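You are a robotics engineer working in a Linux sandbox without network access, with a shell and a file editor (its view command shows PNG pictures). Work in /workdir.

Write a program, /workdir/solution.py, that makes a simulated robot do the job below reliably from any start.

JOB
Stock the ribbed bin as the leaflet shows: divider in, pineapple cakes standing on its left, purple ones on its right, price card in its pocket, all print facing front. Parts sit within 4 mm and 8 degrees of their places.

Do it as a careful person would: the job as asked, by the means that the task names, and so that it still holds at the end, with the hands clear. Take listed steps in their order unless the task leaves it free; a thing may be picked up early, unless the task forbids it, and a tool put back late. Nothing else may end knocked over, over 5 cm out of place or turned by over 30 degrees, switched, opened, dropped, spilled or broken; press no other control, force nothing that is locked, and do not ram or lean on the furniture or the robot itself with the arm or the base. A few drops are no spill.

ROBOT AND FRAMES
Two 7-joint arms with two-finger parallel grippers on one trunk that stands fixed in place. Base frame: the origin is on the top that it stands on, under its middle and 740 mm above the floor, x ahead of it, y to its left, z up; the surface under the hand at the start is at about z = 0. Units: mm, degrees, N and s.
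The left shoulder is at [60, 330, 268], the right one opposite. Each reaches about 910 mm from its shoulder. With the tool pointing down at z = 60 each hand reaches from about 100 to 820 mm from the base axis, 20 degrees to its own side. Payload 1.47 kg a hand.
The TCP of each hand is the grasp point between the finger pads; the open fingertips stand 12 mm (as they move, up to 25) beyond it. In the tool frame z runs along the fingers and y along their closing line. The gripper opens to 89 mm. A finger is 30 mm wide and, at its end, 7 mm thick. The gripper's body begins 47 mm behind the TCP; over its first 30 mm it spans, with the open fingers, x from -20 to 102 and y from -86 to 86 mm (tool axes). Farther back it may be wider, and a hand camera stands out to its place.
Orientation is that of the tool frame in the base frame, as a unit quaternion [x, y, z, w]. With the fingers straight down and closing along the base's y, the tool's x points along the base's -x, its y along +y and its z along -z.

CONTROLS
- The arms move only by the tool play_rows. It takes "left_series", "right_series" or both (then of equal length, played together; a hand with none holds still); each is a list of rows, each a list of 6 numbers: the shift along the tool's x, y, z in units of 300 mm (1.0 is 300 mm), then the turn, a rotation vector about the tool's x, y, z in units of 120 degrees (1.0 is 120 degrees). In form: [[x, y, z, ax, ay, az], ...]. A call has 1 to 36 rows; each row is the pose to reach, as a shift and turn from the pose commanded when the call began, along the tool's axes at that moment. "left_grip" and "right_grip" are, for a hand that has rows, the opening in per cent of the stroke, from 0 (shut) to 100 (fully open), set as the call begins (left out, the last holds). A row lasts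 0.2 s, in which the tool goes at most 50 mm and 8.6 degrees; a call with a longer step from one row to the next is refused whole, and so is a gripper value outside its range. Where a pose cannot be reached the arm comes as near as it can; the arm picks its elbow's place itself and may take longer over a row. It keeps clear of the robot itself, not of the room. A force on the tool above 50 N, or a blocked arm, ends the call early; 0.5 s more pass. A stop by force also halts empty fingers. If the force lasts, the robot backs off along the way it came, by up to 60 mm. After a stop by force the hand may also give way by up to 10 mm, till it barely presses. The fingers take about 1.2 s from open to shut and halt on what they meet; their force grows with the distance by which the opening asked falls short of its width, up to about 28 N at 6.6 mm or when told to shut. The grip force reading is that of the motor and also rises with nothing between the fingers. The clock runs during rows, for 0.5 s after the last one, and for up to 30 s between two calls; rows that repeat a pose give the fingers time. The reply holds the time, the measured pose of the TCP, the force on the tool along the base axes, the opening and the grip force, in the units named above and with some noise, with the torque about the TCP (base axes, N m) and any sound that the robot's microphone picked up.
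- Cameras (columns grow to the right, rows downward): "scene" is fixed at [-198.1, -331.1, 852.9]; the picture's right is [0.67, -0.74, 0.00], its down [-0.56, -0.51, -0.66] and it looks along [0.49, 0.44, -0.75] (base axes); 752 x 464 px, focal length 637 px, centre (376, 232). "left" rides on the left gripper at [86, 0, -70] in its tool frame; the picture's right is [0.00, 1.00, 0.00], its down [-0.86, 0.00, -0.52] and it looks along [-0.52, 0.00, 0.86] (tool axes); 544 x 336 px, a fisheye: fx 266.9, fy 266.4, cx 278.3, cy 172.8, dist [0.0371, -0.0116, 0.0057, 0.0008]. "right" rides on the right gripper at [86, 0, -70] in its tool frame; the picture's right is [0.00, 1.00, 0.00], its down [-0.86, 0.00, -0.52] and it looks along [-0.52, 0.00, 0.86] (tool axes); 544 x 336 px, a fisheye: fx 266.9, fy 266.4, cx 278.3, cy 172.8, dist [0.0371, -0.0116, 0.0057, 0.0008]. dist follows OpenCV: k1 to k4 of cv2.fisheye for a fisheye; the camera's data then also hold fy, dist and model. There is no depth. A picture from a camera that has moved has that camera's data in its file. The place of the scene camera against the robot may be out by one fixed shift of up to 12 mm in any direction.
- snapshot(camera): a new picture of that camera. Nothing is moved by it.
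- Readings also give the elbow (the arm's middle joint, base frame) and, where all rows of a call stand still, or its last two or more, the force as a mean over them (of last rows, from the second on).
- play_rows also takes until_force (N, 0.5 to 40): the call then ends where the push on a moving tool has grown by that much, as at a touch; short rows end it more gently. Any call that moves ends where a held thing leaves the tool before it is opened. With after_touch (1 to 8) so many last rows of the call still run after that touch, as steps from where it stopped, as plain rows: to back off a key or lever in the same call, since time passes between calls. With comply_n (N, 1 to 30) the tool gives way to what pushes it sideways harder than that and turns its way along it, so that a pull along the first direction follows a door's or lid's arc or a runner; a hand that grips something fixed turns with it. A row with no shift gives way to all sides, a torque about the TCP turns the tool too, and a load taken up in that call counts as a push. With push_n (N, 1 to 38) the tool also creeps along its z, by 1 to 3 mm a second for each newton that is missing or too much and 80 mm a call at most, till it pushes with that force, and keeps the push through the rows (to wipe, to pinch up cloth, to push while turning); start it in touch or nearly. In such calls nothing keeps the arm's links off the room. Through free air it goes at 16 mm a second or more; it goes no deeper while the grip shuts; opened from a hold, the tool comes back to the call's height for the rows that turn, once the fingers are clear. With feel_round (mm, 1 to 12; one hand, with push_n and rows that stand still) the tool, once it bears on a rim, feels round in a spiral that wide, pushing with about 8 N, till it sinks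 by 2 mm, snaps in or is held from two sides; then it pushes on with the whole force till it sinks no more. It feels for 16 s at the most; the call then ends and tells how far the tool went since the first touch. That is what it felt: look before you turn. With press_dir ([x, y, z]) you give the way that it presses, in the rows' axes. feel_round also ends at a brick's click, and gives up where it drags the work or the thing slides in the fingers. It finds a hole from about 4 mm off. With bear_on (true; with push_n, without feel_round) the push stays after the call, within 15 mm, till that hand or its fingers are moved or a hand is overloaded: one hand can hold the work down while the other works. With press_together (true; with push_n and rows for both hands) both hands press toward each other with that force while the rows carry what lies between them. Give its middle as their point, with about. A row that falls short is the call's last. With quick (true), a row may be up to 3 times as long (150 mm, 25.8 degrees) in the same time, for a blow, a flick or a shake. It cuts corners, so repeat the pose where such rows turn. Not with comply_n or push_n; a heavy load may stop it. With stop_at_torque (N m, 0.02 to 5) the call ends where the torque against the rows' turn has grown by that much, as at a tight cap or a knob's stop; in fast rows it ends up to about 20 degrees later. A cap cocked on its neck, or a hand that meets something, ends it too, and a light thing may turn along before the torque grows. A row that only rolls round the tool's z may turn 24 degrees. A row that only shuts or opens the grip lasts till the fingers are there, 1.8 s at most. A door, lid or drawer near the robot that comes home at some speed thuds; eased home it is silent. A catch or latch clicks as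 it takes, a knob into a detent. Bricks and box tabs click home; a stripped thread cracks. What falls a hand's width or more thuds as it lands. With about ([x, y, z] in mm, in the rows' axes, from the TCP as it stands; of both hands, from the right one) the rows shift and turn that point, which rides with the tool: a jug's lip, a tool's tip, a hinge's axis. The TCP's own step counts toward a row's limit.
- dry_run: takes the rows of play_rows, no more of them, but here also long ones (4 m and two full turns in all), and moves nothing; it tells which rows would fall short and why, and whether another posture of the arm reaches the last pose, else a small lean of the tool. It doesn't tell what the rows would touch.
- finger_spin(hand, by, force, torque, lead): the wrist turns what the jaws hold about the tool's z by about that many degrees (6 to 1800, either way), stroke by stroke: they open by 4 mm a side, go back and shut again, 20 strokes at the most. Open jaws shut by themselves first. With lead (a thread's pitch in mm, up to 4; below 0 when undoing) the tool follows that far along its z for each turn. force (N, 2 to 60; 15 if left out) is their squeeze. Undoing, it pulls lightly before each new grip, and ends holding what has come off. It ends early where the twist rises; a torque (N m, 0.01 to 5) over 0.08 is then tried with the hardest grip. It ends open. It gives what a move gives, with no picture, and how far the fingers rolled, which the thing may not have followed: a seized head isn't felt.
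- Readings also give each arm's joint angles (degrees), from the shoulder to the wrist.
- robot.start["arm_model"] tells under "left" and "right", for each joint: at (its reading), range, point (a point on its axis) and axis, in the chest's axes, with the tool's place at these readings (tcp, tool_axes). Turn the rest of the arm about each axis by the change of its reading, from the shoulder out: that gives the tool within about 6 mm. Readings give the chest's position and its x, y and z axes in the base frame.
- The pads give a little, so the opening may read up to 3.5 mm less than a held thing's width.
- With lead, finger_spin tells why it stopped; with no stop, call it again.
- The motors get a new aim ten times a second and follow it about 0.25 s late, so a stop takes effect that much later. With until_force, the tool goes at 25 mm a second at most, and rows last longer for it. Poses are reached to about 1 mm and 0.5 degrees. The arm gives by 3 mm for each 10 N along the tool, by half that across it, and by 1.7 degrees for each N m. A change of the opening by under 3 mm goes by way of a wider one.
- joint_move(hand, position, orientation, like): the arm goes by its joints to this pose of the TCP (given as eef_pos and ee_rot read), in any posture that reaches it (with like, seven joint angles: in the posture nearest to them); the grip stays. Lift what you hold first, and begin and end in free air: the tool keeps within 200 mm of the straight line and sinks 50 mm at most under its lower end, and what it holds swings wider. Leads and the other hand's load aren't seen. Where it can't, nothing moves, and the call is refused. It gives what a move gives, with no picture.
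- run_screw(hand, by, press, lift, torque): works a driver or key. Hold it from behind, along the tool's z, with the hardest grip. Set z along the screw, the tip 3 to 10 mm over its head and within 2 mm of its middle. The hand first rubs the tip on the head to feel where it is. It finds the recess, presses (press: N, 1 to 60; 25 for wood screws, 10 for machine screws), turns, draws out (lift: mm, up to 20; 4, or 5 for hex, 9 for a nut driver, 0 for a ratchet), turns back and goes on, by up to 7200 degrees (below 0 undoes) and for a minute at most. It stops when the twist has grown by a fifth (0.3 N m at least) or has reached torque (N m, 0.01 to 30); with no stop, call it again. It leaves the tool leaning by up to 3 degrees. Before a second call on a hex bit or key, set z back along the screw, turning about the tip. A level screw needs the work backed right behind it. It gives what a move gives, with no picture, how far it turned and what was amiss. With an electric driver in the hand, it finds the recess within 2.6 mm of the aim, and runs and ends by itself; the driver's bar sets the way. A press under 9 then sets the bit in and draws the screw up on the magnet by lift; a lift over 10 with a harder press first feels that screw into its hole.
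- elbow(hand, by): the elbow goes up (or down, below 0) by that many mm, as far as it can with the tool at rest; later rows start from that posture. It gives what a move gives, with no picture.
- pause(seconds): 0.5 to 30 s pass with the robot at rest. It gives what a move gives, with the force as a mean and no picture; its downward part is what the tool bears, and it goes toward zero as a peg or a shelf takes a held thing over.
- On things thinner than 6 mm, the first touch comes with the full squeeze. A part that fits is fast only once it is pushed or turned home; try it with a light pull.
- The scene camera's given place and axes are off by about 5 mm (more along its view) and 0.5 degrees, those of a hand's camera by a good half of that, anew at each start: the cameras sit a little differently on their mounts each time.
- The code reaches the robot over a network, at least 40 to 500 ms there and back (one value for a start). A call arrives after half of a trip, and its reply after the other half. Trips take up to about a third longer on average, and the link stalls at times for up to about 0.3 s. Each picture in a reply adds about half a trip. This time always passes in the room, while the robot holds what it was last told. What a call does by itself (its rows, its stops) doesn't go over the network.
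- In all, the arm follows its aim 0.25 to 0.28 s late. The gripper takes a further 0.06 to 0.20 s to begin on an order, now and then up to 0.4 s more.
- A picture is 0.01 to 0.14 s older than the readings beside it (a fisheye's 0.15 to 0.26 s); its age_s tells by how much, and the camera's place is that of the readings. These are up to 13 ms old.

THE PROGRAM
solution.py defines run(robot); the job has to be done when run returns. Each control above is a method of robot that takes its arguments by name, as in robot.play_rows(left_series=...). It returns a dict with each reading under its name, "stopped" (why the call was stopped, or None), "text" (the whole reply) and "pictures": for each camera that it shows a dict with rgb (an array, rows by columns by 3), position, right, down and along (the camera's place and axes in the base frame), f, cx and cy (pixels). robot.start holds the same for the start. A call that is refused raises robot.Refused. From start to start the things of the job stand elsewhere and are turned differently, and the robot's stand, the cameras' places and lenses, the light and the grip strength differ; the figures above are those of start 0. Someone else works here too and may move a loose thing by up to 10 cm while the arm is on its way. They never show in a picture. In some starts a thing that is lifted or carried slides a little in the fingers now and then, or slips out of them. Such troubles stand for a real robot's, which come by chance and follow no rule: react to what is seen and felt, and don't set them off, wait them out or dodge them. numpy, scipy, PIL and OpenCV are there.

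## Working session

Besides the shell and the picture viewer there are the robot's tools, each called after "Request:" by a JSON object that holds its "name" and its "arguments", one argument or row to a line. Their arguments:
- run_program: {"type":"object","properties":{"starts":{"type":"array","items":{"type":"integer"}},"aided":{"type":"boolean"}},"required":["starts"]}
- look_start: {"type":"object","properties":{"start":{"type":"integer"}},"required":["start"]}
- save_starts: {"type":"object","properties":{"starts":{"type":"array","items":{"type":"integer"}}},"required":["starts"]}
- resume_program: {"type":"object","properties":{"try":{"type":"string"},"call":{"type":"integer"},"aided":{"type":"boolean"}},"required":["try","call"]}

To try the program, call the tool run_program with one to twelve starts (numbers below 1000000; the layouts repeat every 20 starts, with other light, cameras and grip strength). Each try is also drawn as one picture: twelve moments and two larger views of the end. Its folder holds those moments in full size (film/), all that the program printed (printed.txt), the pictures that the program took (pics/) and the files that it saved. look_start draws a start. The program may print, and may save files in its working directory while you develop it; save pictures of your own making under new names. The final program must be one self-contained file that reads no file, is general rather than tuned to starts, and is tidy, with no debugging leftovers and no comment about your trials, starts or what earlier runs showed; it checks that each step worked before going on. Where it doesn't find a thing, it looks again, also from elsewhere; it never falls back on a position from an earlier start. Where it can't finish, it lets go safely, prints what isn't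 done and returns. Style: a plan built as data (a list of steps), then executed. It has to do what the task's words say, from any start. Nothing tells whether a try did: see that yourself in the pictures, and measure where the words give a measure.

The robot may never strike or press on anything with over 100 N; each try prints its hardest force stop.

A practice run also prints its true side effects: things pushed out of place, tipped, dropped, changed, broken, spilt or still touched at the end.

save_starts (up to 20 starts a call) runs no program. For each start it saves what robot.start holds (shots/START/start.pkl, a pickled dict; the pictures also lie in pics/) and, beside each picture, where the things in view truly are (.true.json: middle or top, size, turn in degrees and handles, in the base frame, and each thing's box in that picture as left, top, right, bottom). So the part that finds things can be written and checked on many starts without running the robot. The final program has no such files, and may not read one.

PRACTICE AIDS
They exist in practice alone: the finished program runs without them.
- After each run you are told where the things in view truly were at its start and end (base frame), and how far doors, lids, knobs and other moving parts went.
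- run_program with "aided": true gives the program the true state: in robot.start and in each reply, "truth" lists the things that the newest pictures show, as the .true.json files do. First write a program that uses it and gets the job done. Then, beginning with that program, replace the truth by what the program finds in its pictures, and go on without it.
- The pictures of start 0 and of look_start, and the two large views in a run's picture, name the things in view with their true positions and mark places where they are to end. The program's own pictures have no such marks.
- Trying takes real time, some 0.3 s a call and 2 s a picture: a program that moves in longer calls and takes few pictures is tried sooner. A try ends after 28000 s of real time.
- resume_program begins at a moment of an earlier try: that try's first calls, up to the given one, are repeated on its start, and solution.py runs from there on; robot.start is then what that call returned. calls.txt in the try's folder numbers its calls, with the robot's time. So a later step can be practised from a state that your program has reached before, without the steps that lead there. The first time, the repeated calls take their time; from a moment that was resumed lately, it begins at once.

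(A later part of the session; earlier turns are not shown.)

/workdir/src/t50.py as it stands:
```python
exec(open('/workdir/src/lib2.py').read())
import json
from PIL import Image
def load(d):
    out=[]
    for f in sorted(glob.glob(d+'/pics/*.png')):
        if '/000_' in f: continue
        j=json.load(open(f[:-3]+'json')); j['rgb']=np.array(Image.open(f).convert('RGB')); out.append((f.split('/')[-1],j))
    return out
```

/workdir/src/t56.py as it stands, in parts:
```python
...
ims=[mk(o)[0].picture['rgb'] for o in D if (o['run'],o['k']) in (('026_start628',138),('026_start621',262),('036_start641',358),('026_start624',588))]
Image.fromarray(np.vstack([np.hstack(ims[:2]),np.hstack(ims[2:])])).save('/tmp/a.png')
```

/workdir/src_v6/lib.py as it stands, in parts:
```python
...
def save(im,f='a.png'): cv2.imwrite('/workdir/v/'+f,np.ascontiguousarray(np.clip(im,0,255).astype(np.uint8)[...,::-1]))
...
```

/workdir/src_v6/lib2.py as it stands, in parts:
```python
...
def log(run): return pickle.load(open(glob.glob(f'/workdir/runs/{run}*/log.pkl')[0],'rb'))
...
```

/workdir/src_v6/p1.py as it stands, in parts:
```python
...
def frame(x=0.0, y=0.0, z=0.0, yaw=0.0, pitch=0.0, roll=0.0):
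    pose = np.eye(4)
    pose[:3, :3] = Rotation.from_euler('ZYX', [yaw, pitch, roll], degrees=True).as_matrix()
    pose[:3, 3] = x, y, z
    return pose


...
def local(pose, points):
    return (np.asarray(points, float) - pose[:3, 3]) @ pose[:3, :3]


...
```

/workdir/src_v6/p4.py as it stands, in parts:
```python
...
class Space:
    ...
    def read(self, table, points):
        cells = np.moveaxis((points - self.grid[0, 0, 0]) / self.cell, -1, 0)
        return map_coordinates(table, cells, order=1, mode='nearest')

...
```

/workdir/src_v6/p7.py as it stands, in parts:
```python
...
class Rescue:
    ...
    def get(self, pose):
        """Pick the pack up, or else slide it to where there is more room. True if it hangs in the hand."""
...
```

View /workdir/runs/041_start815/film.png

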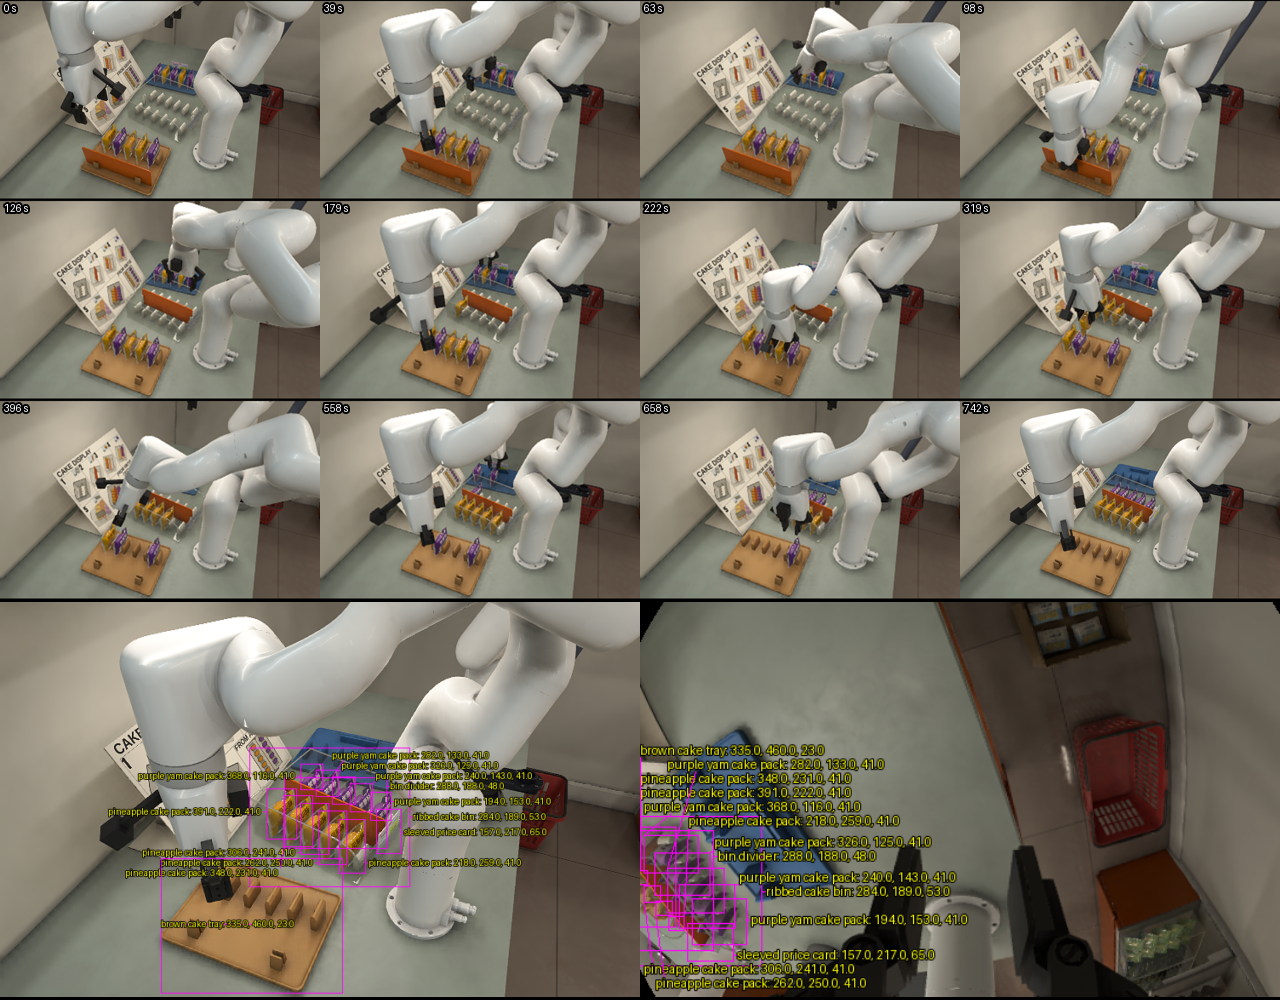

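```bash
cd /workdir/src && cat > evc.py <<'E'
"""Offsets from compact lines: start, bin x y yaw, divider x y, card x y, then the ten packs x y in the listed order."""
import sys,numpy as np
names='U P P U P U P U P U'.split()
for line in sys.stdin:
    v=list(map(float,line.split()))
    if not v: continue
    s,(bx,by,a),pts=v[0],v[1:4],np.array(v[4:]).reshape(-1,2)
    r=np.radians(a+90); R=np.array([[np.cos(r),-np.sin(r)],[np.sin(r),np.cos(r)]]); q=(pts-[bx,by]-R@[8.5,0])@R
    k=np.round(q[2:,0]/44); home=np.vstack([[-4,0],[-139.3,0],np.c_[k*44,[54 if n=='P' else -54 for n in names]]]); d=np.linalg.norm(q-home,axis=1)
    print(int(s),'div %.1f card %.1f packs max %.1f'%(d[0],d[1],d[2:].max()),'all slots' if len({tuple(h) for h in home[2:]})==10 and abs(k).max()==2 else 'SLOTS WRONG', (q-home)[2+d[2:].argmax()].round(1))
E
python evc.py <<'E'
810 266 83 -82 270 83 137 65 283 30 225 132 179 125 327 37 268 138 370 42 356 149 194 19 312 143 239 26
811 238 39 -76 243 41 111 7 346 10 319 115 277 104 260 -12 233 93 304 -2 192 83 218 -22 150 71 173 -34
812 321 105 -87 325 105 191 99 290 49 329 160 285 157 245 47 239 155 422 56 416 163 378 53 373 160 334 51
813 363 -42 -86 368 -41 233 -52 465 -89 412 16 369 13 421 -92 456 20 287 -103 325 9 333 -97 280 6 377 -94
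814 264 164 -95 269 164 133 175 226 113 278 218 234 221 181 116 188 225 357 103 321 214 270 111 366 211 313 106
815 284 189 -102 288 188 157 217 194 153 306 241 262 250 240 143 218 259 368 116 391 222 326 125 348 231 282 133
817 370 201 -99 374 200 240 221 327 152 388 253 299 267 282 160 344 259 414 138 473 238 370 146 431 246 457 132
818 333 150 108 328 149 457 192 223 172 340 97 298 82 306 199 382 110 265 185 426 124 392 227 256 69 348 212
819 305 3 -76 309 4 179 -31 371 -37 387 79 344 69 414 -25 302 57 241 -70 259 45 286 -58 216 36 329 -48
E
```

```text
810 div 0.8 card 0.6 packs max 2.2 all slots [ 1.8 -1.2]
811 div 1.1 card 0.4 packs max 2.5 all slots [ 1.9 -1.7]
812 div 0.5 card 1.0 packs max 2.9 all slots [ 2.3 -1.8]
813 div 0.9 card 1.0 packs max 2.2 all slots [1.8 1.2]
814 div 0.6 card 0.8 packs max 2.7 all slots [2.1 1.7]
815 div 0.4 card 1.2 packs max 2.6 all slots [2.2 1.4]
817 div 0.5 card 0.9 packs max 1.6 all slots [ 0.8 -1.3]
818 div 0.8 card 1.6 packs max 2.2 all slots [ 2.  -0.9]
819 div 0.4 card 2.5 packs max 2.8 all slots [ 2.4 -1.3]
```

```bash
cd /workdir/src && python - <<'E'
exec(open('/workdir/src/t50.py').read())
A=[]
for f in sorted(glob.glob('/workdir/runs/03[1-6]*/log.pkl')+glob.glob('/workdir/runs/023*/log.pkl')+glob.glob('/workdir/runs/018*/log.pkl')):
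    L=pickle.load(open(f,'rb'))
    tr=[r['truth'] for *_,r in L if r.get('truth') and sum('pack' in t['name'] for t in r['truth'])==10 and any('ribbed' in t['name'] for t in r['truth'])]
    if not tr: continue
    tr=tr[-1]; b=next(t for t in tr if 'ribbed' in t['name']); T=frame(*b['centre'][:2],0,b['yaw']+90)@frame(8.5)
    for t in tr:
        q=local(T,t['centre'])
        if 'pack' in t['name'] and abs(q[0])<100 and abs(q[1])<70 and q[2]<45:
            k=round(q[0]/44); A.append((k,q[0]-44*k,abs(q[1])-54,t['tilt']-90))
A=np.array(A); print(len(A),sorted(Counter(A[:,3].astype(int).tolist()).items()))
for k in range(-2,3): a=A[A[:,0]==k]; print(k,a[:,1:].mean(0).round(1),a[:,1:].min(0).round(1),a[:,1:].max(0).round(1))
print(np.percentile(np.hypot(A[:,1],A[:,2]),[50,90,99,100]).round(1), np.polyfit(A[:,3],A[:,1],1))
E
```

```text
431 [(-6, 34), (-5, 23), (-4, 157), (-3, 81), (-2, 33), (-1, 2), (0, 91), (2, 5), (3, 2), (4, 3)]
-2 [ 0.1  0.1 -0.1] [-2.1 -2.8 -3. ] [2.  3.3 4. ]
-1 [ 1.2  0.  -4. ] [ 0.1 -3.  -6. ] [2.3 3.3 0. ]
0 [ 1.1 -0.2 -3.6] [-1.9 -2.1 -6. ] [2.2 1.6 4. ]
1 [ 1.   0.  -3.4] [-1.8 -2.8 -6. ] [2.3 2.3 3. ]
2 [ 1.1 -0.2 -3.1] [-0.6 -3.  -6. ] [2.7 2.4 0. ]
[1.5 2.2 3.  3.6] [-0.25027004  0.21444891]
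```

Request:
{"name": "run_program", "arguments": {
  "starts": [820,821,822,823,824,825,826,827,828,829,836]
}}

```text
start 820: the program ran to its end; ended at 542 s after 292 calls; force stops 0; side effects: none; picture: runs/042_start820/film.png
truly, at the start (base frame, mm): ribbed cake bin middle [260.0, 111.0, 53.0], turned -99.0 degrees; bin divider middle [285.0, 426.0, 52.0], turned -90.0 degrees; sleeved price card middle [285.0, -245.0, 37.0], turned -180.0 degrees; purple yam cake pack middle [197.0, 325.0, 45.0], turned -90.0 degrees; pineapple cake pack middle [241.0, 325.0, 45.0], turned -90.0 degrees; pineapple cake pack middle [285.0, 325.0, 45.0], turned 90.0 degrees; purple yam cake pack middle [329.0, 325.0, 45.0], turned -90.0 degrees; pineapple cake pack middle [373.0, 325.0, 45.0], turned -90.0 degrees; purple yam cake pack middle [197.0, -145.0, 45.0], turned 90.0 degrees; pineapple cake pack middle [241.0, -145.0, 45.0], turned -90.0 degrees; purple yam cake pack middle [285.0, -145.0, 45.0], turned -90.0 degrees; pineapple cake pack middle [329.0, -145.0, 45.0], turned -90.0 degrees; purple yam cake pack middle [373.0, -145.0, 45.0], turned -90.0 degrees; cake display leaflet middle [526.0, 90.0, 133.0], turned -90.0 degrees; brown cake tray middle [285.0, 360.0, 23.0], turned -90.0 degrees; blue cake tray middle [285.0, -180.0, 23.0], turned -90.0 degrees
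truly, at the end (base frame, mm): ribbed cake bin middle [266.0, 110.0, 53.0], turned -98.0 degrees; bin divider middle [271.0, 109.0, 48.0], turned -99.0 degrees; sleeved price card middle [137.0, 129.0, 65.0], turned -99.0 degrees; purple yam cake pack middle [355.0, 43.0, 41.0], turned -98.0 degrees; pineapple cake pack middle [240.0, 168.0, 41.0], turned -98.0 degrees; pineapple cake pack middle [196.0, 174.0, 41.0], turned -99.0 degrees; purple yam cake pack middle [179.0, 68.0, 41.0], turned -99.0 degrees; pineapple cake pack middle [283.0, 161.0, 41.0], turned -98.0 degrees; purple yam cake pack middle [224.0, 62.0, 41.0], turned -98.0 degrees; pineapple cake pack middle [370.0, 147.0, 41.0], turned -98.0 degrees; purple yam cake pack middle [311.0, 48.0, 41.0], turned -98.0 degrees; pineapple cake pack middle [327.0, 156.0, 41.0], turned -98.0 degrees; purple yam cake pack middle [268.0, 55.0, 41.0], turned -98.0 degrees; brown cake tray middle [285.0, 360.0, 23.0], turned -90.0 degrees; blue cake tray middle [285.0, -180.0, 23.0], turned -90.0 degrees
Done: divider in its guides
Done: pineapple cake in slot 5 from the front
Done: pineapple cake in slot 4 from the front
Done: pineapple cake in slot 3 from the front
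Done: pineapple cake in slot 2 from the front
Done: pineapple cake in slot 1 from the front
Done: purple cake in slot 5 from the front
Done: purple cake in slot 4 from the front
Done: purple cake in slot 3 from the front
Done: purple cake in slot 2 from the front
Done: purple cake in slot 1 from the front
Done: price card in its pocket

start 821: the program ran to its end; ended at 462 s after 310 calls; force stops 0; side effects: none; picture: runs/042_start821/film.png
truly, at the start (base frame, mm): ribbed cake bin middle [356.0, 127.0, 53.0], turned -95.0 degrees; bin divider middle [382.0, 504.0, 52.0], turned -93.0 degrees; sleeved price card middle [385.0, -195.0, 37.0], turned -180.0 degrees; purple yam cake pack middle [289.0, 407.0, 45.0], turned -93.0 degrees; pineapple cake pack middle [333.0, 405.0, 45.0], turned -93.0 degrees; pineapple cake pack middle [377.0, 403.0, 45.0], turned 87.0 degrees; purple yam cake pack middle [421.0, 401.0, 45.0], turned -93.0 degrees; pineapple cake pack middle [465.0, 399.0, 45.0], turned -93.0 degrees; purple yam cake pack middle [297.0, -95.0, 45.0], turned 90.0 degrees; pineapple cake pack middle [341.0, -95.0, 45.0], turned -90.0 degrees; purple yam cake pack middle [385.0, -95.0, 45.0], turned -90.0 degrees; pineapple cake pack middle [429.0, -95.0, 45.0], turned -90.0 degrees; purple yam cake pack middle [473.0, -95.0, 45.0], turned -90.0 degrees; brown cake tray middle [379.0, 438.0, 23.0], turned -93.0 degrees; cake display leaflet middle [626.0, 140.0, 133.0], turned -90.0 degrees; blue cake tray middle [385.0, -130.0, 23.0], turned -90.0 degrees
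truly, at the end (base frame, mm): ribbed cake bin middle [363.0, 127.0, 53.0], turned -95.0 degrees; bin divider middle [368.0, 127.0, 48.0], turned -95.0 degrees; sleeved price card middle [232.0, 137.0, 65.0], turned -95.0 degrees; purple yam cake pack middle [324.0, 75.0, 41.0], turned -95.0 degrees; pineapple cake pack middle [376.0, 180.0, 41.0], turned -95.0 degrees; pineapple cake pack middle [287.0, 188.0, 41.0], turned -94.0 degrees; purple yam cake pack middle [278.0, 79.0, 41.0], turned -94.0 degrees; pineapple cake pack middle [332.0, 184.0, 41.0], turned -95.0 degrees; purple yam cake pack middle [368.0, 72.0, 41.0], turned -95.0 degrees; pineapple cake pack middle [464.0, 173.0, 41.0], turned -95.0 degrees; purple yam cake pack middle [456.0, 66.0, 41.0], turned -95.0 degrees; pineapple cake pack middle [421.0, 177.0, 41.0], turned -95.0 degrees; purple yam cake pack middle [412.0, 70.0, 41.0], turned -95.0 degrees; brown cake tray middle [378.0, 438.0, 23.0], turned -93.0 degrees; blue cake tray middle [385.0, -129.0, 23.0], turned -90.0 degrees
Done: divider in its guides
Done: pineapple cake in slot 5 from the front
Done: pineapple cake in slot 4 from the front
Done: pineapple cake in slot 3 from the front
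Done: pineapple cake in slot 2 from the front
Done: pineapple cake in slot 1 from the front
Done: purple cake in slot 5 from the front
Done: purple cake in slot 4 from the front
Done: purple cake in slot 3 from the front
Done: purple cake in slot 2 from the front
Done: purple cake in slot 1 from the front
Done: price card in its pocket

start 822: the program ran to its end; ended at 449 s after 289 calls; force stops 0; side effects: none; picture: runs/042_start822/film.png
truly, at the start (base frame, mm): ribbed cake bin middle [359.0, 5.0, 53.0], turned -84.0 degrees; bin divider middle [377.0, 317.0, 52.0], turned -90.0 degrees; sleeved price card middle [385.0, -345.0, 37.0], turned -180.0 degrees; purple yam cake pack middle [289.0, 216.0, 45.0], turned -90.0 degrees; pineapple cake pack middle [333.0, 216.0, 45.0], turned -90.0 degrees; pineapple cake pack middle [377.0, 216.0, 45.0], turned 90.0 degrees; purple yam cake pack middle [421.0, 215.0, 45.0], turned -90.0 degrees; pineapple cake pack middle [465.0, 215.0, 45.0], turned -90.0 degrees; purple yam cake pack middle [297.0, -245.0, 45.0], turned 90.0 degrees; pineapple cake pack middle [341.0, -245.0, 45.0], turned -90.0 degrees; purple yam cake pack middle [385.0, -245.0, 45.0], turned -90.0 degrees; pineapple cake pack middle [429.0, -245.0, 45.0], turned -90.0 degrees; purple yam cake pack middle [473.0, -245.0, 45.0], turned -90.0 degrees; brown cake tray middle [377.0, 251.0, 23.0], turned -90.0 degrees; cake display leaflet middle [626.0, -10.0, 133.0], turned -90.0 degrees; blue cake tray middle [385.0, -280.0, 23.0], turned -90.0 degrees
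truly, at the end (base frame, mm): ribbed cake bin middle [364.0, 5.0, 53.0], turned -84.0 degrees; bin divider middle [368.0, 5.0, 48.0], turned -84.0 degrees; sleeved price card middle [233.0, -9.0, 65.0], turned -84.0 degrees; purple yam cake pack middle [467.0, -39.0, 41.0], turned -84.0 degrees; pineapple cake pack middle [368.0, 58.0, 41.0], turned -84.0 degrees; pineapple cake pack middle [411.0, 65.0, 41.0], turned -84.0 degrees; purple yam cake pack middle [422.0, -43.0, 41.0], turned -84.0 degrees; pineapple cake pack middle [454.0, 69.0, 41.0], turned -84.0 degrees; purple yam cake pack middle [335.0, -54.0, 41.0], turned -84.0 degrees; pineapple cake pack middle [280.0, 52.0, 41.0], turned -84.0 degrees; purple yam cake pack middle [379.0, -47.0, 41.0], turned -84.0 degrees; pineapple cake pack middle [324.0, 54.0, 41.0], turned -84.0 degrees; purple yam cake pack middle [290.0, -57.0, 41.0], turned -84.0 degrees; blue cake tray middle [385.0, -280.0, 23.0], turned -90.0 degrees; brown cake tray middle [377.0, 250.0, 23.0], turned -90.0 degrees
Done: divider in its guides
Done: pineapple cake in slot 5 from the front
Done: pineapple cake in slot 4 from the front
Done: pineapple cake in slot 3 from the front
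Done: pineapple cake in slot 2 from the front
Done: pineapple cake in slot 1 from the front
Done: purple cake in slot 5 from the front
Done: purple cake in slot 4 from the front
Done: purple cake in slot 3 from the front
Done: purple cake in slot 2 from the front
Done: purple cake in slot 1 from the front
Done: price card in its pocket

start 823: the program ran to its end; ended at 492 s after 319 calls; force stops 0; side effects: none; picture: runs/042_start823/film.png
truly, at the start (base frame, mm): ribbed cake bin middle [317.0, 119.0, 53.0], turned -94.0 degrees; bin divider middle [335.0, 476.0, 52.0], turned -90.0 degrees; sleeved price card middle [335.0, -195.0, 37.0], turned -180.0 degrees; purple yam cake pack middle [247.0, 375.0, 45.0], turned -90.0 degrees; pineapple cake pack middle [291.0, 375.0, 45.0], turned -90.0 degrees; pineapple cake pack middle [335.0, 375.0, 45.0], turned 90.0 degrees; purple yam cake pack middle [379.0, 375.0, 45.0], turned -90.0 degrees; pineapple cake pack middle [423.0, 375.0, 45.0], turned -90.0 degrees; purple yam cake pack middle [247.0, -95.0, 45.0], turned 90.0 degrees; pineapple cake pack middle [291.0, -95.0, 45.0], turned -90.0 degrees; purple yam cake pack middle [335.0, -95.0, 45.0], turned -90.0 degrees; pineapple cake pack middle [379.0, -95.0, 45.0], turned -90.0 degrees; purple yam cake pack middle [423.0, -95.0, 45.0], turned -90.0 degrees; brown cake tray middle [335.0, 410.0, 23.0], turned -90.0 degrees; cake display leaflet middle [582.0, 125.0, 133.0], turned -90.0 degrees; blue cake tray middle [335.0, -130.0, 23.0], turned -90.0 degrees
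truly, at the end (base frame, mm): ribbed cake bin middle [323.0, 119.0, 53.0], turned -94.0 degrees; bin divider middle [327.0, 118.0, 48.0], turned -94.0 degrees; sleeved price card middle [192.0, 128.0, 65.0], turned -94.0 degrees; purple yam cake pack middle [241.0, 70.0, 41.0], turned -94.0 degrees; pineapple cake pack middle [293.0, 175.0, 41.0], turned -94.0 degrees; pineapple cake pack middle [337.0, 172.0, 41.0], turned -94.0 degrees; purple yam cake pack middle [285.0, 66.0, 41.0], turned -94.0 degrees; pineapple cake pack middle [248.0, 178.0, 41.0], turned -94.0 degrees; purple yam cake pack middle [328.0, 64.0, 41.0], turned -94.0 degrees; pineapple cake pack middle [381.0, 168.0, 41.0], turned -94.0 degrees; purple yam cake pack middle [417.0, 57.0, 41.0], turned -94.0 degrees; pineapple cake pack middle [424.0, 164.0, 41.0], turned -94.0 degrees; purple yam cake pack middle [373.0, 61.0, 41.0], turned -94.0 degrees; brown cake tray middle [335.0, 410.0, 23.0], turned -90.0 degrees; blue cake tray middle [335.0, -128.0, 23.0], turned -90.0 degrees
Done: divider in its guides
Done: pineapple cake in slot 5 from the front
Done: pineapple cake in slot 4 from the front
Done: pineapple cake in slot 3 from the front
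Done: pineapple cake in slot 2 from the front
Done: pineapple cake in slot 1 from the front
Done: purple cake in slot 5 from the front
Done: purple cake in slot 4 from the front
Done: purple cake in slot 3 from the front
Done: purple cake in slot 2 from the front
Done: purple cake in slot 1 from the front
The card slipped out of the fingers.
The card slipped out of the fingers.
Done: price card in its pocket

start 824: the program ran to its end; ended at 463 s after 290 calls; force stops 0; side effects: none; picture: runs/042_start824/film.png
truly, at the start (base frame, mm): ribbed cake bin middle [351.0, 138.0, 53.0], turned -99.0 degrees; bin divider middle [371.0, 493.0, 52.0], turned -87.0 degrees; sleeved price card middle [374.0, -194.0, 37.0], turned 179.0 degrees; purple yam cake pack middle [288.0, 388.0, 45.0], turned -87.0 degrees; pineapple cake pack middle [332.0, 390.0, 45.0], turned -87.0 degrees; pineapple cake pack middle [376.0, 392.0, 45.0], turned 93.0 degrees; purple yam cake pack middle [420.0, 395.0, 45.0], turned -87.0 degrees; pineapple cake pack middle [464.0, 397.0, 45.0], turned -87.0 degrees; purple yam cake pack middle [287.0, -93.0, 45.0], turned 89.0 degrees; pineapple cake pack middle [331.0, -94.0, 45.0], turned -91.0 degrees; purple yam cake pack middle [375.0, -94.0, 45.0], turned -91.0 degrees; pineapple cake pack middle [419.0, -95.0, 45.0], turned -91.0 degrees; purple yam cake pack middle [463.0, -95.0, 45.0], turned -91.0 degrees; cake display leaflet middle [626.0, 140.0, 133.0], turned -90.0 degrees; brown cake tray middle [374.0, 427.0, 23.0], turned -87.0 degrees; blue cake tray middle [375.0, -129.0, 23.0], turned -91.0 degrees
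truly, at the end (base frame, mm): ribbed cake bin middle [356.0, 137.0, 53.0], turned -100.0 degrees; bin divider middle [360.0, 137.0, 48.0], turned -100.0 degrees; sleeved price card middle [226.0, 159.0, 65.0], turned -100.0 degrees; purple yam cake pack middle [314.0, 90.0, 41.0], turned -100.0 degrees; pineapple cake pack middle [332.0, 197.0, 41.0], turned -100.0 degrees; pineapple cake pack middle [375.0, 190.0, 41.0], turned -100.0 degrees; purple yam cake pack middle [270.0, 98.0, 41.0], turned -100.0 degrees; pineapple cake pack middle [287.0, 204.0, 41.0], turned -100.0 degrees; purple yam cake pack middle [357.0, 83.0, 41.0], turned -100.0 degrees; pineapple cake pack middle [418.0, 183.0, 41.0], turned -99.0 degrees; purple yam cake pack middle [444.0, 69.0, 41.0], turned -100.0 degrees; pineapple cake pack middle [462.0, 175.0, 41.0], turned -100.0 degrees; purple yam cake pack middle [401.0, 76.0, 41.0], turned -100.0 degrees; brown cake tray middle [374.0, 427.0, 23.0], turned -87.0 degrees; blue cake tray middle [375.0, -129.0, 23.0], turned -91.0 degrees
Done: divider in its guides
Done: pineapple cake in slot 5 from the front
Done: pineapple cake in slot 4 from the front
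Done: pineapple cake in slot 3 from the front
Done: pineapple cake in slot 2 from the front
Done: pineapple cake in slot 1 from the front
Done: purple cake in slot 5 from the front
Done: purple cake in slot 4 from the front
Done: purple cake in slot 3 from the front
Done: purple cake in slot 2 from the front
Done: purple cake in slot 1 from the front
Done: price card in its pocket

start 825: the program ran to its end; ended at 469 s after 292 calls; force stops 0; side effects: none; picture: runs/042_start825/film.png
truly, at the start (base frame, mm): ribbed cake bin middle [284.0, 152.0, 53.0], turned -101.0 degrees; bin divider middle [335.0, 476.0, 52.0], turned -90.0 degrees; sleeved price card middle [335.0, -195.0, 37.0], turned -180.0 degrees; purple yam cake pack middle [247.0, 375.0, 45.0], turned -90.0 degrees; pineapple cake pack middle [291.0, 375.0, 45.0], turned -90.0 degrees; pineapple cake pack middle [335.0, 375.0, 45.0], turned 90.0 degrees; purple yam cake pack middle [379.0, 375.0, 45.0], turned -90.0 degrees; pineapple cake pack middle [423.0, 375.0, 45.0], turned -90.0 degrees; purple yam cake pack middle [247.0, -95.0, 45.0], turned 90.0 degrees; pineapple cake pack middle [291.0, -95.0, 45.0], turned -90.0 degrees; purple yam cake pack middle [335.0, -95.0, 45.0], turned -90.0 degrees; pineapple cake pack middle [379.0, -95.0, 45.0], turned -90.0 degrees; purple yam cake pack middle [423.0, -95.0, 45.0], turned -90.0 degrees; cake display leaflet middle [582.0, 154.0, 133.0], turned -91.0 degrees; brown cake tray middle [335.0, 410.0, 23.0], turned -90.0 degrees; blue cake tray middle [335.0, -130.0, 23.0], turned -90.0 degrees
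truly, at the end (base frame, mm): ribbed cake bin middle [289.0, 151.0, 53.0], turned -101.0 degrees; bin divider middle [294.0, 150.0, 48.0], turned -101.0 degrees; sleeved price card middle [161.0, 176.0, 65.0], turned -101.0 degrees; purple yam cake pack middle [246.0, 104.0, 41.0], turned -101.0 degrees; pineapple cake pack middle [265.0, 210.0, 41.0], turned -101.0 degrees; pineapple cake pack middle [309.0, 202.0, 41.0], turned -101.0 degrees; purple yam cake pack middle [202.0, 112.0, 41.0], turned -101.0 degrees; pineapple cake pack middle [221.0, 219.0, 41.0], turned -101.0 degrees; purple yam cake pack middle [375.0, 80.0, 41.0], turned -101.0 degrees; pineapple cake pack middle [353.0, 195.0, 41.0], turned -101.0 degrees; purple yam cake pack middle [332.0, 89.0, 41.0], turned -101.0 degrees; pineapple cake pack middle [395.0, 186.0, 41.0], turned -101.0 degrees; purple yam cake pack middle [289.0, 96.0, 41.0], turned -101.0 degrees; brown cake tray middle [334.0, 410.0, 23.0], turned -90.0 degrees; blue cake tray middle [335.0, -130.0, 23.0], turned -90.0 degrees
Done: divider in its guides
Done: pineapple cake in slot 5 from the front
Done: pineapple cake in slot 4 from the front
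Done: pineapple cake in slot 3 from the front
Done: pineapple cake in slot 2 from the front
Done: pineapple cake in slot 1 from the front
Done: purple cake in slot 5 from the front
Done: purple cake in slot 4 from the front
Done: purple cake in slot 3 from the front
Done: purple cake in slot 2 from the front
Done: purple cake in slot 1 from the front
Done: price card in its pocket

start 826: the program ran to its end; ended at 516 s after 322 calls; force stops 0; side effects: none; picture: runs/042_start826/film.png
truly, at the start (base frame, mm): ribbed cake bin middle [347.0, 150.0, 53.0], turned -82.0 degrees; bin divider middle [377.0, 486.0, 52.0], turned -90.0 degrees; sleeved price card middle [376.0, -190.0, 37.0], turned 178.0 degrees; purple yam cake pack middle [288.0, 385.0, 45.0], turned -90.0 degrees; pineapple cake pack middle [332.0, 385.0, 45.0], turned -90.0 degrees; pineapple cake pack middle [376.0, 385.0, 45.0], turned 90.0 degrees; purple yam cake pack middle [420.0, 385.0, 45.0], turned -90.0 degrees; pineapple cake pack middle [464.0, 385.0, 45.0], turned -90.0 degrees; purple yam cake pack middle [291.0, -87.0, 45.0], turned 88.0 degrees; pineapple cake pack middle [335.0, -89.0, 45.0], turned -92.0 degrees; purple yam cake pack middle [379.0, -90.0, 45.0], turned -92.0 degrees; pineapple cake pack middle [423.0, -91.0, 45.0], turned -92.0 degrees; purple yam cake pack middle [467.0, -93.0, 45.0], turned -92.0 degrees; cake display leaflet middle [634.0, 130.0, 133.0], turned -89.0 degrees; blue cake tray middle [378.0, -125.0, 23.0], turned -92.0 degrees; brown cake tray middle [376.0, 420.0, 23.0], turned -90.0 degrees
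truly, at the end (base frame, mm): ribbed cake bin middle [352.0, 150.0, 53.0], turned -81.0 degrees; bin divider middle [356.0, 151.0, 48.0], turned -81.0 degrees; sleeved price card middle [222.0, 130.0, 65.0], turned -81.0 degrees; purple yam cake pack middle [369.0, 99.0, 41.0], turned -81.0 degrees; pineapple cake pack middle [310.0, 198.0, 41.0], turned -81.0 degrees; pineapple cake pack middle [353.0, 205.0, 41.0], turned -81.0 degrees; purple yam cake pack middle [326.0, 92.0, 41.0], turned -81.0 degrees; pineapple cake pack middle [264.0, 191.0, 41.0], turned -81.0 degrees; purple yam cake pack middle [455.0, 111.0, 41.0], turned -82.0 degrees; pineapple cake pack middle [440.0, 218.0, 41.0], turned -81.0 degrees; purple yam cake pack middle [413.0, 106.0, 41.0], turned -81.0 degrees; pineapple cake pack middle [397.0, 211.0, 41.0], turned -81.0 degrees; purple yam cake pack middle [282.0, 86.0, 41.0], turned -81.0 degrees; brown cake tray middle [375.0, 420.0, 23.0], turned -90.0 degrees; blue cake tray middle [378.0, -125.0, 23.0], turned -92.0 degrees
Done: divider in its guides
Done: pineapple cake in slot 5 from the front
Done: pineapple cake in slot 4 from the front
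Done: pineapple cake in slot 3 from the front
Done: pineapple cake in slot 2 from the front
Done: pineapple cake in slot 1 from the front
The purple slipped out of the fingers.
Done: purple cake in slot 5 from the front
Done: purple cake in slot 4 from the front
Done: purple cake in slot 3 from the front
Done: purple cake in slot 2 from the front
Done: purple cake in slot 1 from the front
Done: price card in its pocket

start 827: the program ran to its end; ended at 486 s after 309 calls; force stops 0; side effects: none; picture: runs/042_start827/film.png
truly, at the start (base frame, mm): ribbed cake bin middle [333.0, 115.0, 53.0], turned -99.0 degrees; bin divider middle [385.0, 426.0, 52.0], turned -90.0 degrees; sleeved price card middle [385.0, -245.0, 37.0], turned -180.0 degrees; purple yam cake pack middle [297.0, 325.0, 45.0], turned -90.0 degrees; pineapple cake pack middle [341.0, 325.0, 45.0], turned -90.0 degrees; pineapple cake pack middle [385.0, 325.0, 45.0], turned 90.0 degrees; purple yam cake pack middle [429.0, 325.0, 45.0], turned -90.0 degrees; pineapple cake pack middle [473.0, 325.0, 45.0], turned -90.0 degrees; purple yam cake pack middle [297.0, -145.0, 45.0], turned 90.0 degrees; pineapple cake pack middle [341.0, -145.0, 45.0], turned -90.0 degrees; purple yam cake pack middle [385.0, -145.0, 45.0], turned -90.0 degrees; pineapple cake pack middle [429.0, -145.0, 45.0], turned -90.0 degrees; purple yam cake pack middle [473.0, -145.0, 45.0], turned -90.0 degrees; blue cake tray middle [385.0, -180.0, 23.0], turned -90.0 degrees; brown cake tray middle [385.0, 360.0, 23.0], turned -90.0 degrees; cake display leaflet middle [631.0, 100.0, 133.0], turned -91.0 degrees
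truly, at the end (base frame, mm): ribbed cake bin middle [337.0, 114.0, 53.0], turned -99.0 degrees; bin divider middle [342.0, 113.0, 48.0], turned -99.0 degrees; sleeved price card middle [208.0, 133.0, 65.0], turned -99.0 degrees; purple yam cake pack middle [295.0, 66.0, 41.0], turned -99.0 degrees; pineapple cake pack middle [355.0, 165.0, 41.0], turned -99.0 degrees; pineapple cake pack middle [312.0, 173.0, 41.0], turned -99.0 degrees; purple yam cake pack middle [249.0, 73.0, 41.0], turned -99.0 degrees; pineapple cake pack middle [266.0, 179.0, 41.0], turned -99.0 degrees; purple yam cake pack middle [425.0, 45.0, 41.0], turned -99.0 degrees; pineapple cake pack middle [398.0, 159.0, 41.0], turned -99.0 degrees; purple yam cake pack middle [382.0, 53.0, 41.0], turned -99.0 degrees; pineapple cake pack middle [442.0, 153.0, 41.0], turned -99.0 degrees; purple yam cake pack middle [338.0, 59.0, 41.0], turned -99.0 degrees; brown cake tray middle [385.0, 360.0, 23.0], turned -90.0 degrees; blue cake tray middle [385.0, -180.0, 23.0], turned -90.0 degrees; lid nut middle [472.0, -524.0, 699.0], turned -90.0 degrees
Done: divider in its guides
Done: pineapple cake in slot 5 from the front
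Done: pineapple cake in slot 4 from the front
Done: pineapple cake in slot 3 from the front
Done: pineapple cake in slot 2 from the front
Done: pineapple cake in slot 1 from the front
Done: purple cake in slot 5 from the front
Done: purple cake in slot 4 from the front
Done: purple cake in slot 3 from the front
Done: purple cake in slot 2 from the front
Done: purple cake in slot 1 from the front
Done: price card in its pocket

start 828: the program ran to its end; ended at 438 s after 289 calls; force stops 0; side effects: none; picture: runs/042_start828/film.png
truly, at the start (base frame, mm): ribbed cake bin middle [331.0, 164.0, 53.0], turned -95.0 degrees; bin divider middle [370.0, 529.0, 52.0], turned -86.0 degrees; sleeved price card middle [385.0, -145.0, 37.0], turned -180.0 degrees; purple yam cake pack middle [289.0, 422.0, 45.0], turned -86.0 degrees; pineapple cake pack middle [333.0, 425.0, 45.0], turned -86.0 degrees; pineapple cake pack middle [376.0, 428.0, 45.0], turned 94.0 degrees; purple yam cake pack middle [420.0, 431.0, 45.0], turned -86.0 degrees; pineapple cake pack middle [464.0, 434.0, 45.0], turned -86.0 degrees; purple yam cake pack middle [297.0, -45.0, 45.0], turned 90.0 degrees; pineapple cake pack middle [341.0, -45.0, 45.0], turned -90.0 degrees; purple yam cake pack middle [385.0, -45.0, 45.0], turned -90.0 degrees; pineapple cake pack middle [429.0, -45.0, 45.0], turned -90.0 degrees; purple yam cake pack middle [473.0, -45.0, 45.0], turned -90.0 degrees; blue cake tray middle [385.0, -80.0, 23.0], turned -90.0 degrees; brown cake tray middle [374.0, 463.0, 23.0], turned -86.0 degrees; cake display leaflet middle [626.0, 190.0, 133.0], turned -90.0 degrees
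truly, at the end (base frame, mm): ribbed cake bin middle [336.0, 164.0, 53.0], turned -96.0 degrees; bin divider middle [340.0, 163.0, 48.0], turned -96.0 degrees; sleeved price card middle [206.0, 176.0, 65.0], turned -96.0 degrees; purple yam cake pack middle [340.0, 109.0, 41.0], turned -96.0 degrees; pineapple cake pack middle [350.0, 216.0, 41.0], turned -96.0 degrees; pineapple cake pack middle [307.0, 220.0, 41.0], turned -96.0 degrees; purple yam cake pack middle [297.0, 112.0, 41.0], turned -96.0 degrees; pineapple cake pack middle [262.0, 224.0, 41.0], turned -96.0 degrees; purple yam cake pack middle [428.0, 100.0, 41.0], turned -95.0 degrees; pineapple cake pack middle [439.0, 207.0, 41.0], turned -96.0 degrees; purple yam cake pack middle [384.0, 105.0, 41.0], turned -96.0 degrees; pineapple cake pack middle [394.0, 213.0, 41.0], turned -96.0 degrees; purple yam cake pack middle [251.0, 117.0, 41.0], turned -96.0 degrees; brown cake tray middle [374.0, 463.0, 23.0], turned -86.0 degrees
Done: divider in its guides
Done: pineapple cake in slot 5 from the front
Done: pineapple cake in slot 4 from the front
Done: pineapple cake in slot 3 from the front
Done: pineapple cake in slot 2 from the front
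Done: pineapple cake in slot 1 from the front
Done: purple cake in slot 5 from the front
Done: purple cake in slot 4 from the front
Done: purple cake in slot 3 from the front
Done: purple cake in slot 2 from the front
Done: purple cake in slot 1 from the front
Done: price card in its pocket

start 829: the program ran to its end; ended at 632 s after 316 calls; force stops 0; side effects: none; picture: runs/042_start829/film.png
truly, at the start (base frame, mm): ribbed cake bin middle [294.0, 181.0, 53.0], turned -77.0 degrees; bin divider middle [323.0, 527.0, 52.0], turned -89.0 degrees; sleeved price card middle [335.0, -145.0, 37.0], turned -180.0 degrees; purple yam cake pack middle [237.0, 424.0, 45.0], turned -89.0 degrees; pineapple cake pack middle [281.0, 425.0, 45.0], turned -89.0 degrees; pineapple cake pack middle [325.0, 427.0, 45.0], turned 91.0 degrees; purple yam cake pack middle [369.0, 428.0, 45.0], turned -89.0 degrees; pineapple cake pack middle [413.0, 429.0, 45.0], turned -89.0 degrees; purple yam cake pack middle [247.0, -45.0, 45.0], turned 90.0 degrees; pineapple cake pack middle [291.0, -45.0, 45.0], turned -90.0 degrees; purple yam cake pack middle [335.0, -45.0, 45.0], turned -90.0 degrees; pineapple cake pack middle [379.0, -45.0, 45.0], turned -90.0 degrees; purple yam cake pack middle [423.0, -45.0, 45.0], turned -90.0 degrees; brown cake tray middle [325.0, 462.0, 23.0], turned -89.0 degrees; blue cake tray middle [335.0, -80.0, 23.0], turned -90.0 degrees; cake display leaflet middle [576.0, 190.0, 133.0], turned -90.0 degrees
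truly, at the end (base frame, mm): ribbed cake bin middle [297.0, 182.0, 53.0], turned -77.0 degrees; bin divider middle [302.0, 184.0, 48.0], turned -77.0 degrees; sleeved price card middle [170.0, 153.0, 65.0], turned -77.0 degrees; purple yam cake pack middle [362.0, 141.0, 41.0], turned -77.0 degrees; pineapple cake pack middle [295.0, 237.0, 41.0], turned -77.0 degrees; pineapple cake pack middle [379.0, 257.0, 41.0], turned -78.0 degrees; purple yam cake pack middle [319.0, 131.0, 41.0], turned -77.0 degrees; pineapple cake pack middle [252.0, 227.0, 41.0], turned -77.0 degrees; purple yam cake pack middle [405.0, 151.0, 41.0], turned -77.0 degrees; pineapple cake pack middle [337.0, 247.0, 41.0], turned -77.0 degrees; purple yam cake pack middle [276.0, 123.0, 41.0], turned -77.0 degrees; pineapple cake pack middle [208.0, 217.0, 41.0], turned -77.0 degrees; purple yam cake pack middle [233.0, 112.0, 41.0], turned -77.0 degrees; brown cake tray middle [325.0, 462.0, 23.0], turned -89.0 degrees
Done: divider in its guides
Done: pineapple cake in slot 5 from the front
Done: pineapple cake in slot 4 from the front
Done: pineapple cake in slot 3 from the front
Done: pineapple cake in slot 2 from the front
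Done: pineapple cake in slot 1 from the front
Done: purple cake in slot 5 from the front
The purple slipped out of the fingers.
Done: purple cake in slot 4 from the front
Done: purple cake in slot 3 from the front
Done: purple cake in slot 2 from the front
Done: purple cake in slot 1 from the front
Done: price card in its pocket

start 836: the program ran to its end; ended at 459 s after 295 calls; force stops 0; side effects: none; picture: runs/042_start836/film.png
truly, at the start (base frame, mm): ribbed cake bin middle [359.0, 145.0, 53.0], turned -95.0 degrees; bin divider middle [383.0, 486.0, 52.0], turned -92.0 degrees; sleeved price card middle [385.0, -195.0, 37.0], turned -180.0 degrees; purple yam cake pack middle [292.0, 389.0, 45.0], turned -92.0 degrees; pineapple cake pack middle [336.0, 387.0, 45.0], turned -92.0 degrees; pineapple cake pack middle [380.0, 386.0, 45.0], turned 88.0 degrees; purple yam cake pack middle [424.0, 384.0, 45.0], turned -92.0 degrees; pineapple cake pack middle [468.0, 382.0, 45.0], turned -92.0 degrees; purple yam cake pack middle [297.0, -95.0, 45.0], turned 90.0 degrees; pineapple cake pack middle [341.0, -95.0, 45.0], turned -90.0 degrees; purple yam cake pack middle [385.0, -95.0, 45.0], turned -90.0 degrees; pineapple cake pack middle [429.0, -95.0, 45.0], turned -90.0 degrees; purple yam cake pack middle [473.0, -95.0, 45.0], turned -90.0 degrees; cake display leaflet middle [626.0, 140.0, 133.0], turned -90.0 degrees; brown cake tray middle [381.0, 421.0, 23.0], turned -92.0 degrees; blue cake tray middle [385.0, -130.0, 23.0], turned -90.0 degrees
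truly, at the end (base frame, mm): ribbed cake bin middle [365.0, 143.0, 53.0], turned -94.0 degrees; bin divider middle [369.0, 143.0, 48.0], turned -94.0 degrees; sleeved price card middle [235.0, 153.0, 65.0], turned -94.0 degrees; purple yam cake pack middle [327.0, 91.0, 41.0], turned -94.0 degrees; pineapple cake pack middle [334.0, 199.0, 41.0], turned -94.0 degrees; pineapple cake pack middle [378.0, 197.0, 41.0], turned -94.0 degrees; purple yam cake pack middle [281.0, 94.0, 41.0], turned -94.0 degrees; pineapple cake pack middle [289.0, 203.0, 41.0], turned -94.0 degrees; purple yam cake pack middle [371.0, 89.0, 41.0], turned -94.0 degrees; pineapple cake pack middle [423.0, 194.0, 41.0], turned -94.0 degrees; purple yam cake pack middle [459.0, 82.0, 41.0], turned -94.0 degrees; pineapple cake pack middle [466.0, 190.0, 41.0], turned -94.0 degrees; purple yam cake pack middle [415.0, 86.0, 41.0], turned -94.0 degrees; brown cake tray middle [381.0, 420.0, 23.0], turned -92.0 degrees; blue cake tray middle [385.0, -130.0, 23.0], turned -90.0 degrees
Done: divider in its guides
Done: pineapple cake in slot 5 from the front
Done: pineapple cake in slot 4 from the front
Done: pineapple cake in slot 3 from the front
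Done: pineapple cake in slot 2 from the front
Done: pineapple cake in slot 1 from the front
Done: purple cake in slot 5 from the front
Done: purple cake in slot 4 from the front
Done: purple cake in slot 3 from the front
Done: purple cake in slot 2 from the front
Done: purple cake in slot 1 from the front
Done: price card in its pocket
```

```bash
cd /workdir/src && cp /workdir/solution.py /workdir/solution_042.py && python evc.py <<'E'
820 266 110 -98.5 271 109 137 129 355 43 240 168 196 174 179 68 283 161 224 62 370 147 311 48 327 156 268 55
821 363 127 -95 368 127 232 137 324 75 376 180 287 188 278 79 332 184 368 72 464 173 456 66 421 177 412 70
822 364 5 -84 368 5 233 -9 467 -39 368 58 411 65 422 -43 454 69 335 -54 280 52 379 -47 324 54 290 -57
823 323 119 -94 327 118 192 128 241 70 293 175 337 172 285 66 248 178 328 64 381 168 417 57 424 164 373 61
824 356 137 -100 360 137 226 159 314 90 332 197 375 190 270 98 287 204 357 83 418 183 444 69 462 175 401 76
825 289 151 -101 294 150 161 176 246 104 265 210 309 202 202 112 221 219 375 80 353 195 332 89 395 186 289 96
826 352 150 -81 356 151 222 130 369 99 310 198 353 205 326 92 264 191 455 111 440 218 413 106 397 211 282 86
827 337 114 -99 342 113 208 133 295 66 355 165 312 173 249 73 266 179 425 45 398 159 382 53 442 153 338 59
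828 336 164 -96 340 163 206 176 340 109 350 216 307 220 297 112 262 224 428 100 439 207 384 105 394 213 251 117
829 297 182 -77 302 184 170 153 362 141 295 237 379 257 319 131 252 227 405 151 337 247 276 123 208 217 233 112
836 365 143 -94 369 143 235 153 327 91 334 199 378 197 281 94 289 203 371 89 423 194 459 82 466 190 415 86
E
cd ../runs/042_start823; tail -75 calls.txt | awk '{printf "%s:%s:%s ",$1,$2,substr($4,1,4)}'; echo; ls pics | grep png | tail -24 | tr '\n' ' '
cd /workdir/src; python - <<'E'
exec(open('/workdir/src/t50.py').read())
P=load('/workdir/runs/042_start823')[-12:]
ims=[cv2.putText(p['rgb'].copy(),n,(3,14),0,.5,(255,0,0)) for n,p in P]
Image.fromarray(np.vstack([np.hstack(ims[i:i+3]) for i in (0,3,6,9)])).save('/tmp/a.png')
E
```

```text
820 div 0.6 card 0.5 packs max 2.2 all slots [ 0.9 -2. ]
821 div 0.6 card 1.6 packs max 2.0 all slots [1.5 1.3]
822 div 0.7 card 1.0 packs max 2.0 all slots [ 1.  -1.7]
823 div 0.8 card 0.5 packs max 2.3 all slots [ 1.1 -2.1]
824 div 0.9 card 1.4 packs max 3.0 all slots [2.  2.3]
825 div 0.6 card 0.4 packs max 2.4 all slots [1.9 1.4]
826 div 0.5 card 0.9 packs max 1.8 all slots [0.4 1.7]
827 div 0.6 card 1.5 packs max 1.7 all slots [1.5 0.8]
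828 div 0.7 card 1.7 packs max 2.8 all slots [ 2.1 -1.8]
829 div 1.2 card 0.6 packs max 2.2 all slots [1.8 1.2]
836 div 0.6 card 1.0 packs max 2.0 all slots [1.8 0.9]
245:380.2:dry_ 246:380.3:dry_ 247:382.3:play 248:384.5:play 249:385.7:play 250:388.3:play 251:390.4:join 252:391.4:play 253:391.4:snap 254:393.0:play 255:398.8:play 256:400.3:play 257:402.7:play 258:403.7:play 259:403.8:snap 260:405.4:play 261:408.3:join 262:409.8:join 263:411.2:play 264:411.3:snap 265:411.5:dry_ 266:411.6:dry_ 267:413.6:play 268:416.0:play 269:417.4:play 270:419.4:play 271:421.0:play 272:423.0:join 273:425.2:play 274:425.3:snap 275:426.7:join 276:427.7:play 277:427.8:snap 278:430.6:join 279:432.6:play 280:432.7:snap 281:432.9:dry_ 282:433.0:dry_ 283:435.1:play 284:437.4:play 285:438.8:play 286:440.9:play 287:442.5:play 288:444.6:join 289:447.0:play 290:447.1:snap 291:449.1:join 292:450.9:play 293:451.0:snap 294:453.8:join 295:455.8:play 296:455.9:snap 297:456.1:dry_ 298:456.2:dry_ 299:458.2:play 300:460.6:play 301:462.0:play 302:464.6:play 303:466.5:join 304:467.5:play 305:467.6:snap 306:469.2:play 307:473.5:play 308:474.7:play 309:476.9:play 310:477.9:join 311:480.1:play 312:480.2:snap 313:482.1:join 314:483.9:play 315:484.0:snap 316:486.1:play 317:487.5:play 318:490.4:join 319:491.9:play 
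212_right.png 219_right.png 222_right.png 232_right.png 239_right.png 242_right.png 252_right.png 258_right.png 264_left.png 273_left.png 280_left.png 283_left.png 293_left.png 299_left.png 305_right.png 315_right.png 318_right.png 322_right.png 332_right.png 335_right.png 339_right.png 348_right.png 356_right.png 359_right.png 
```

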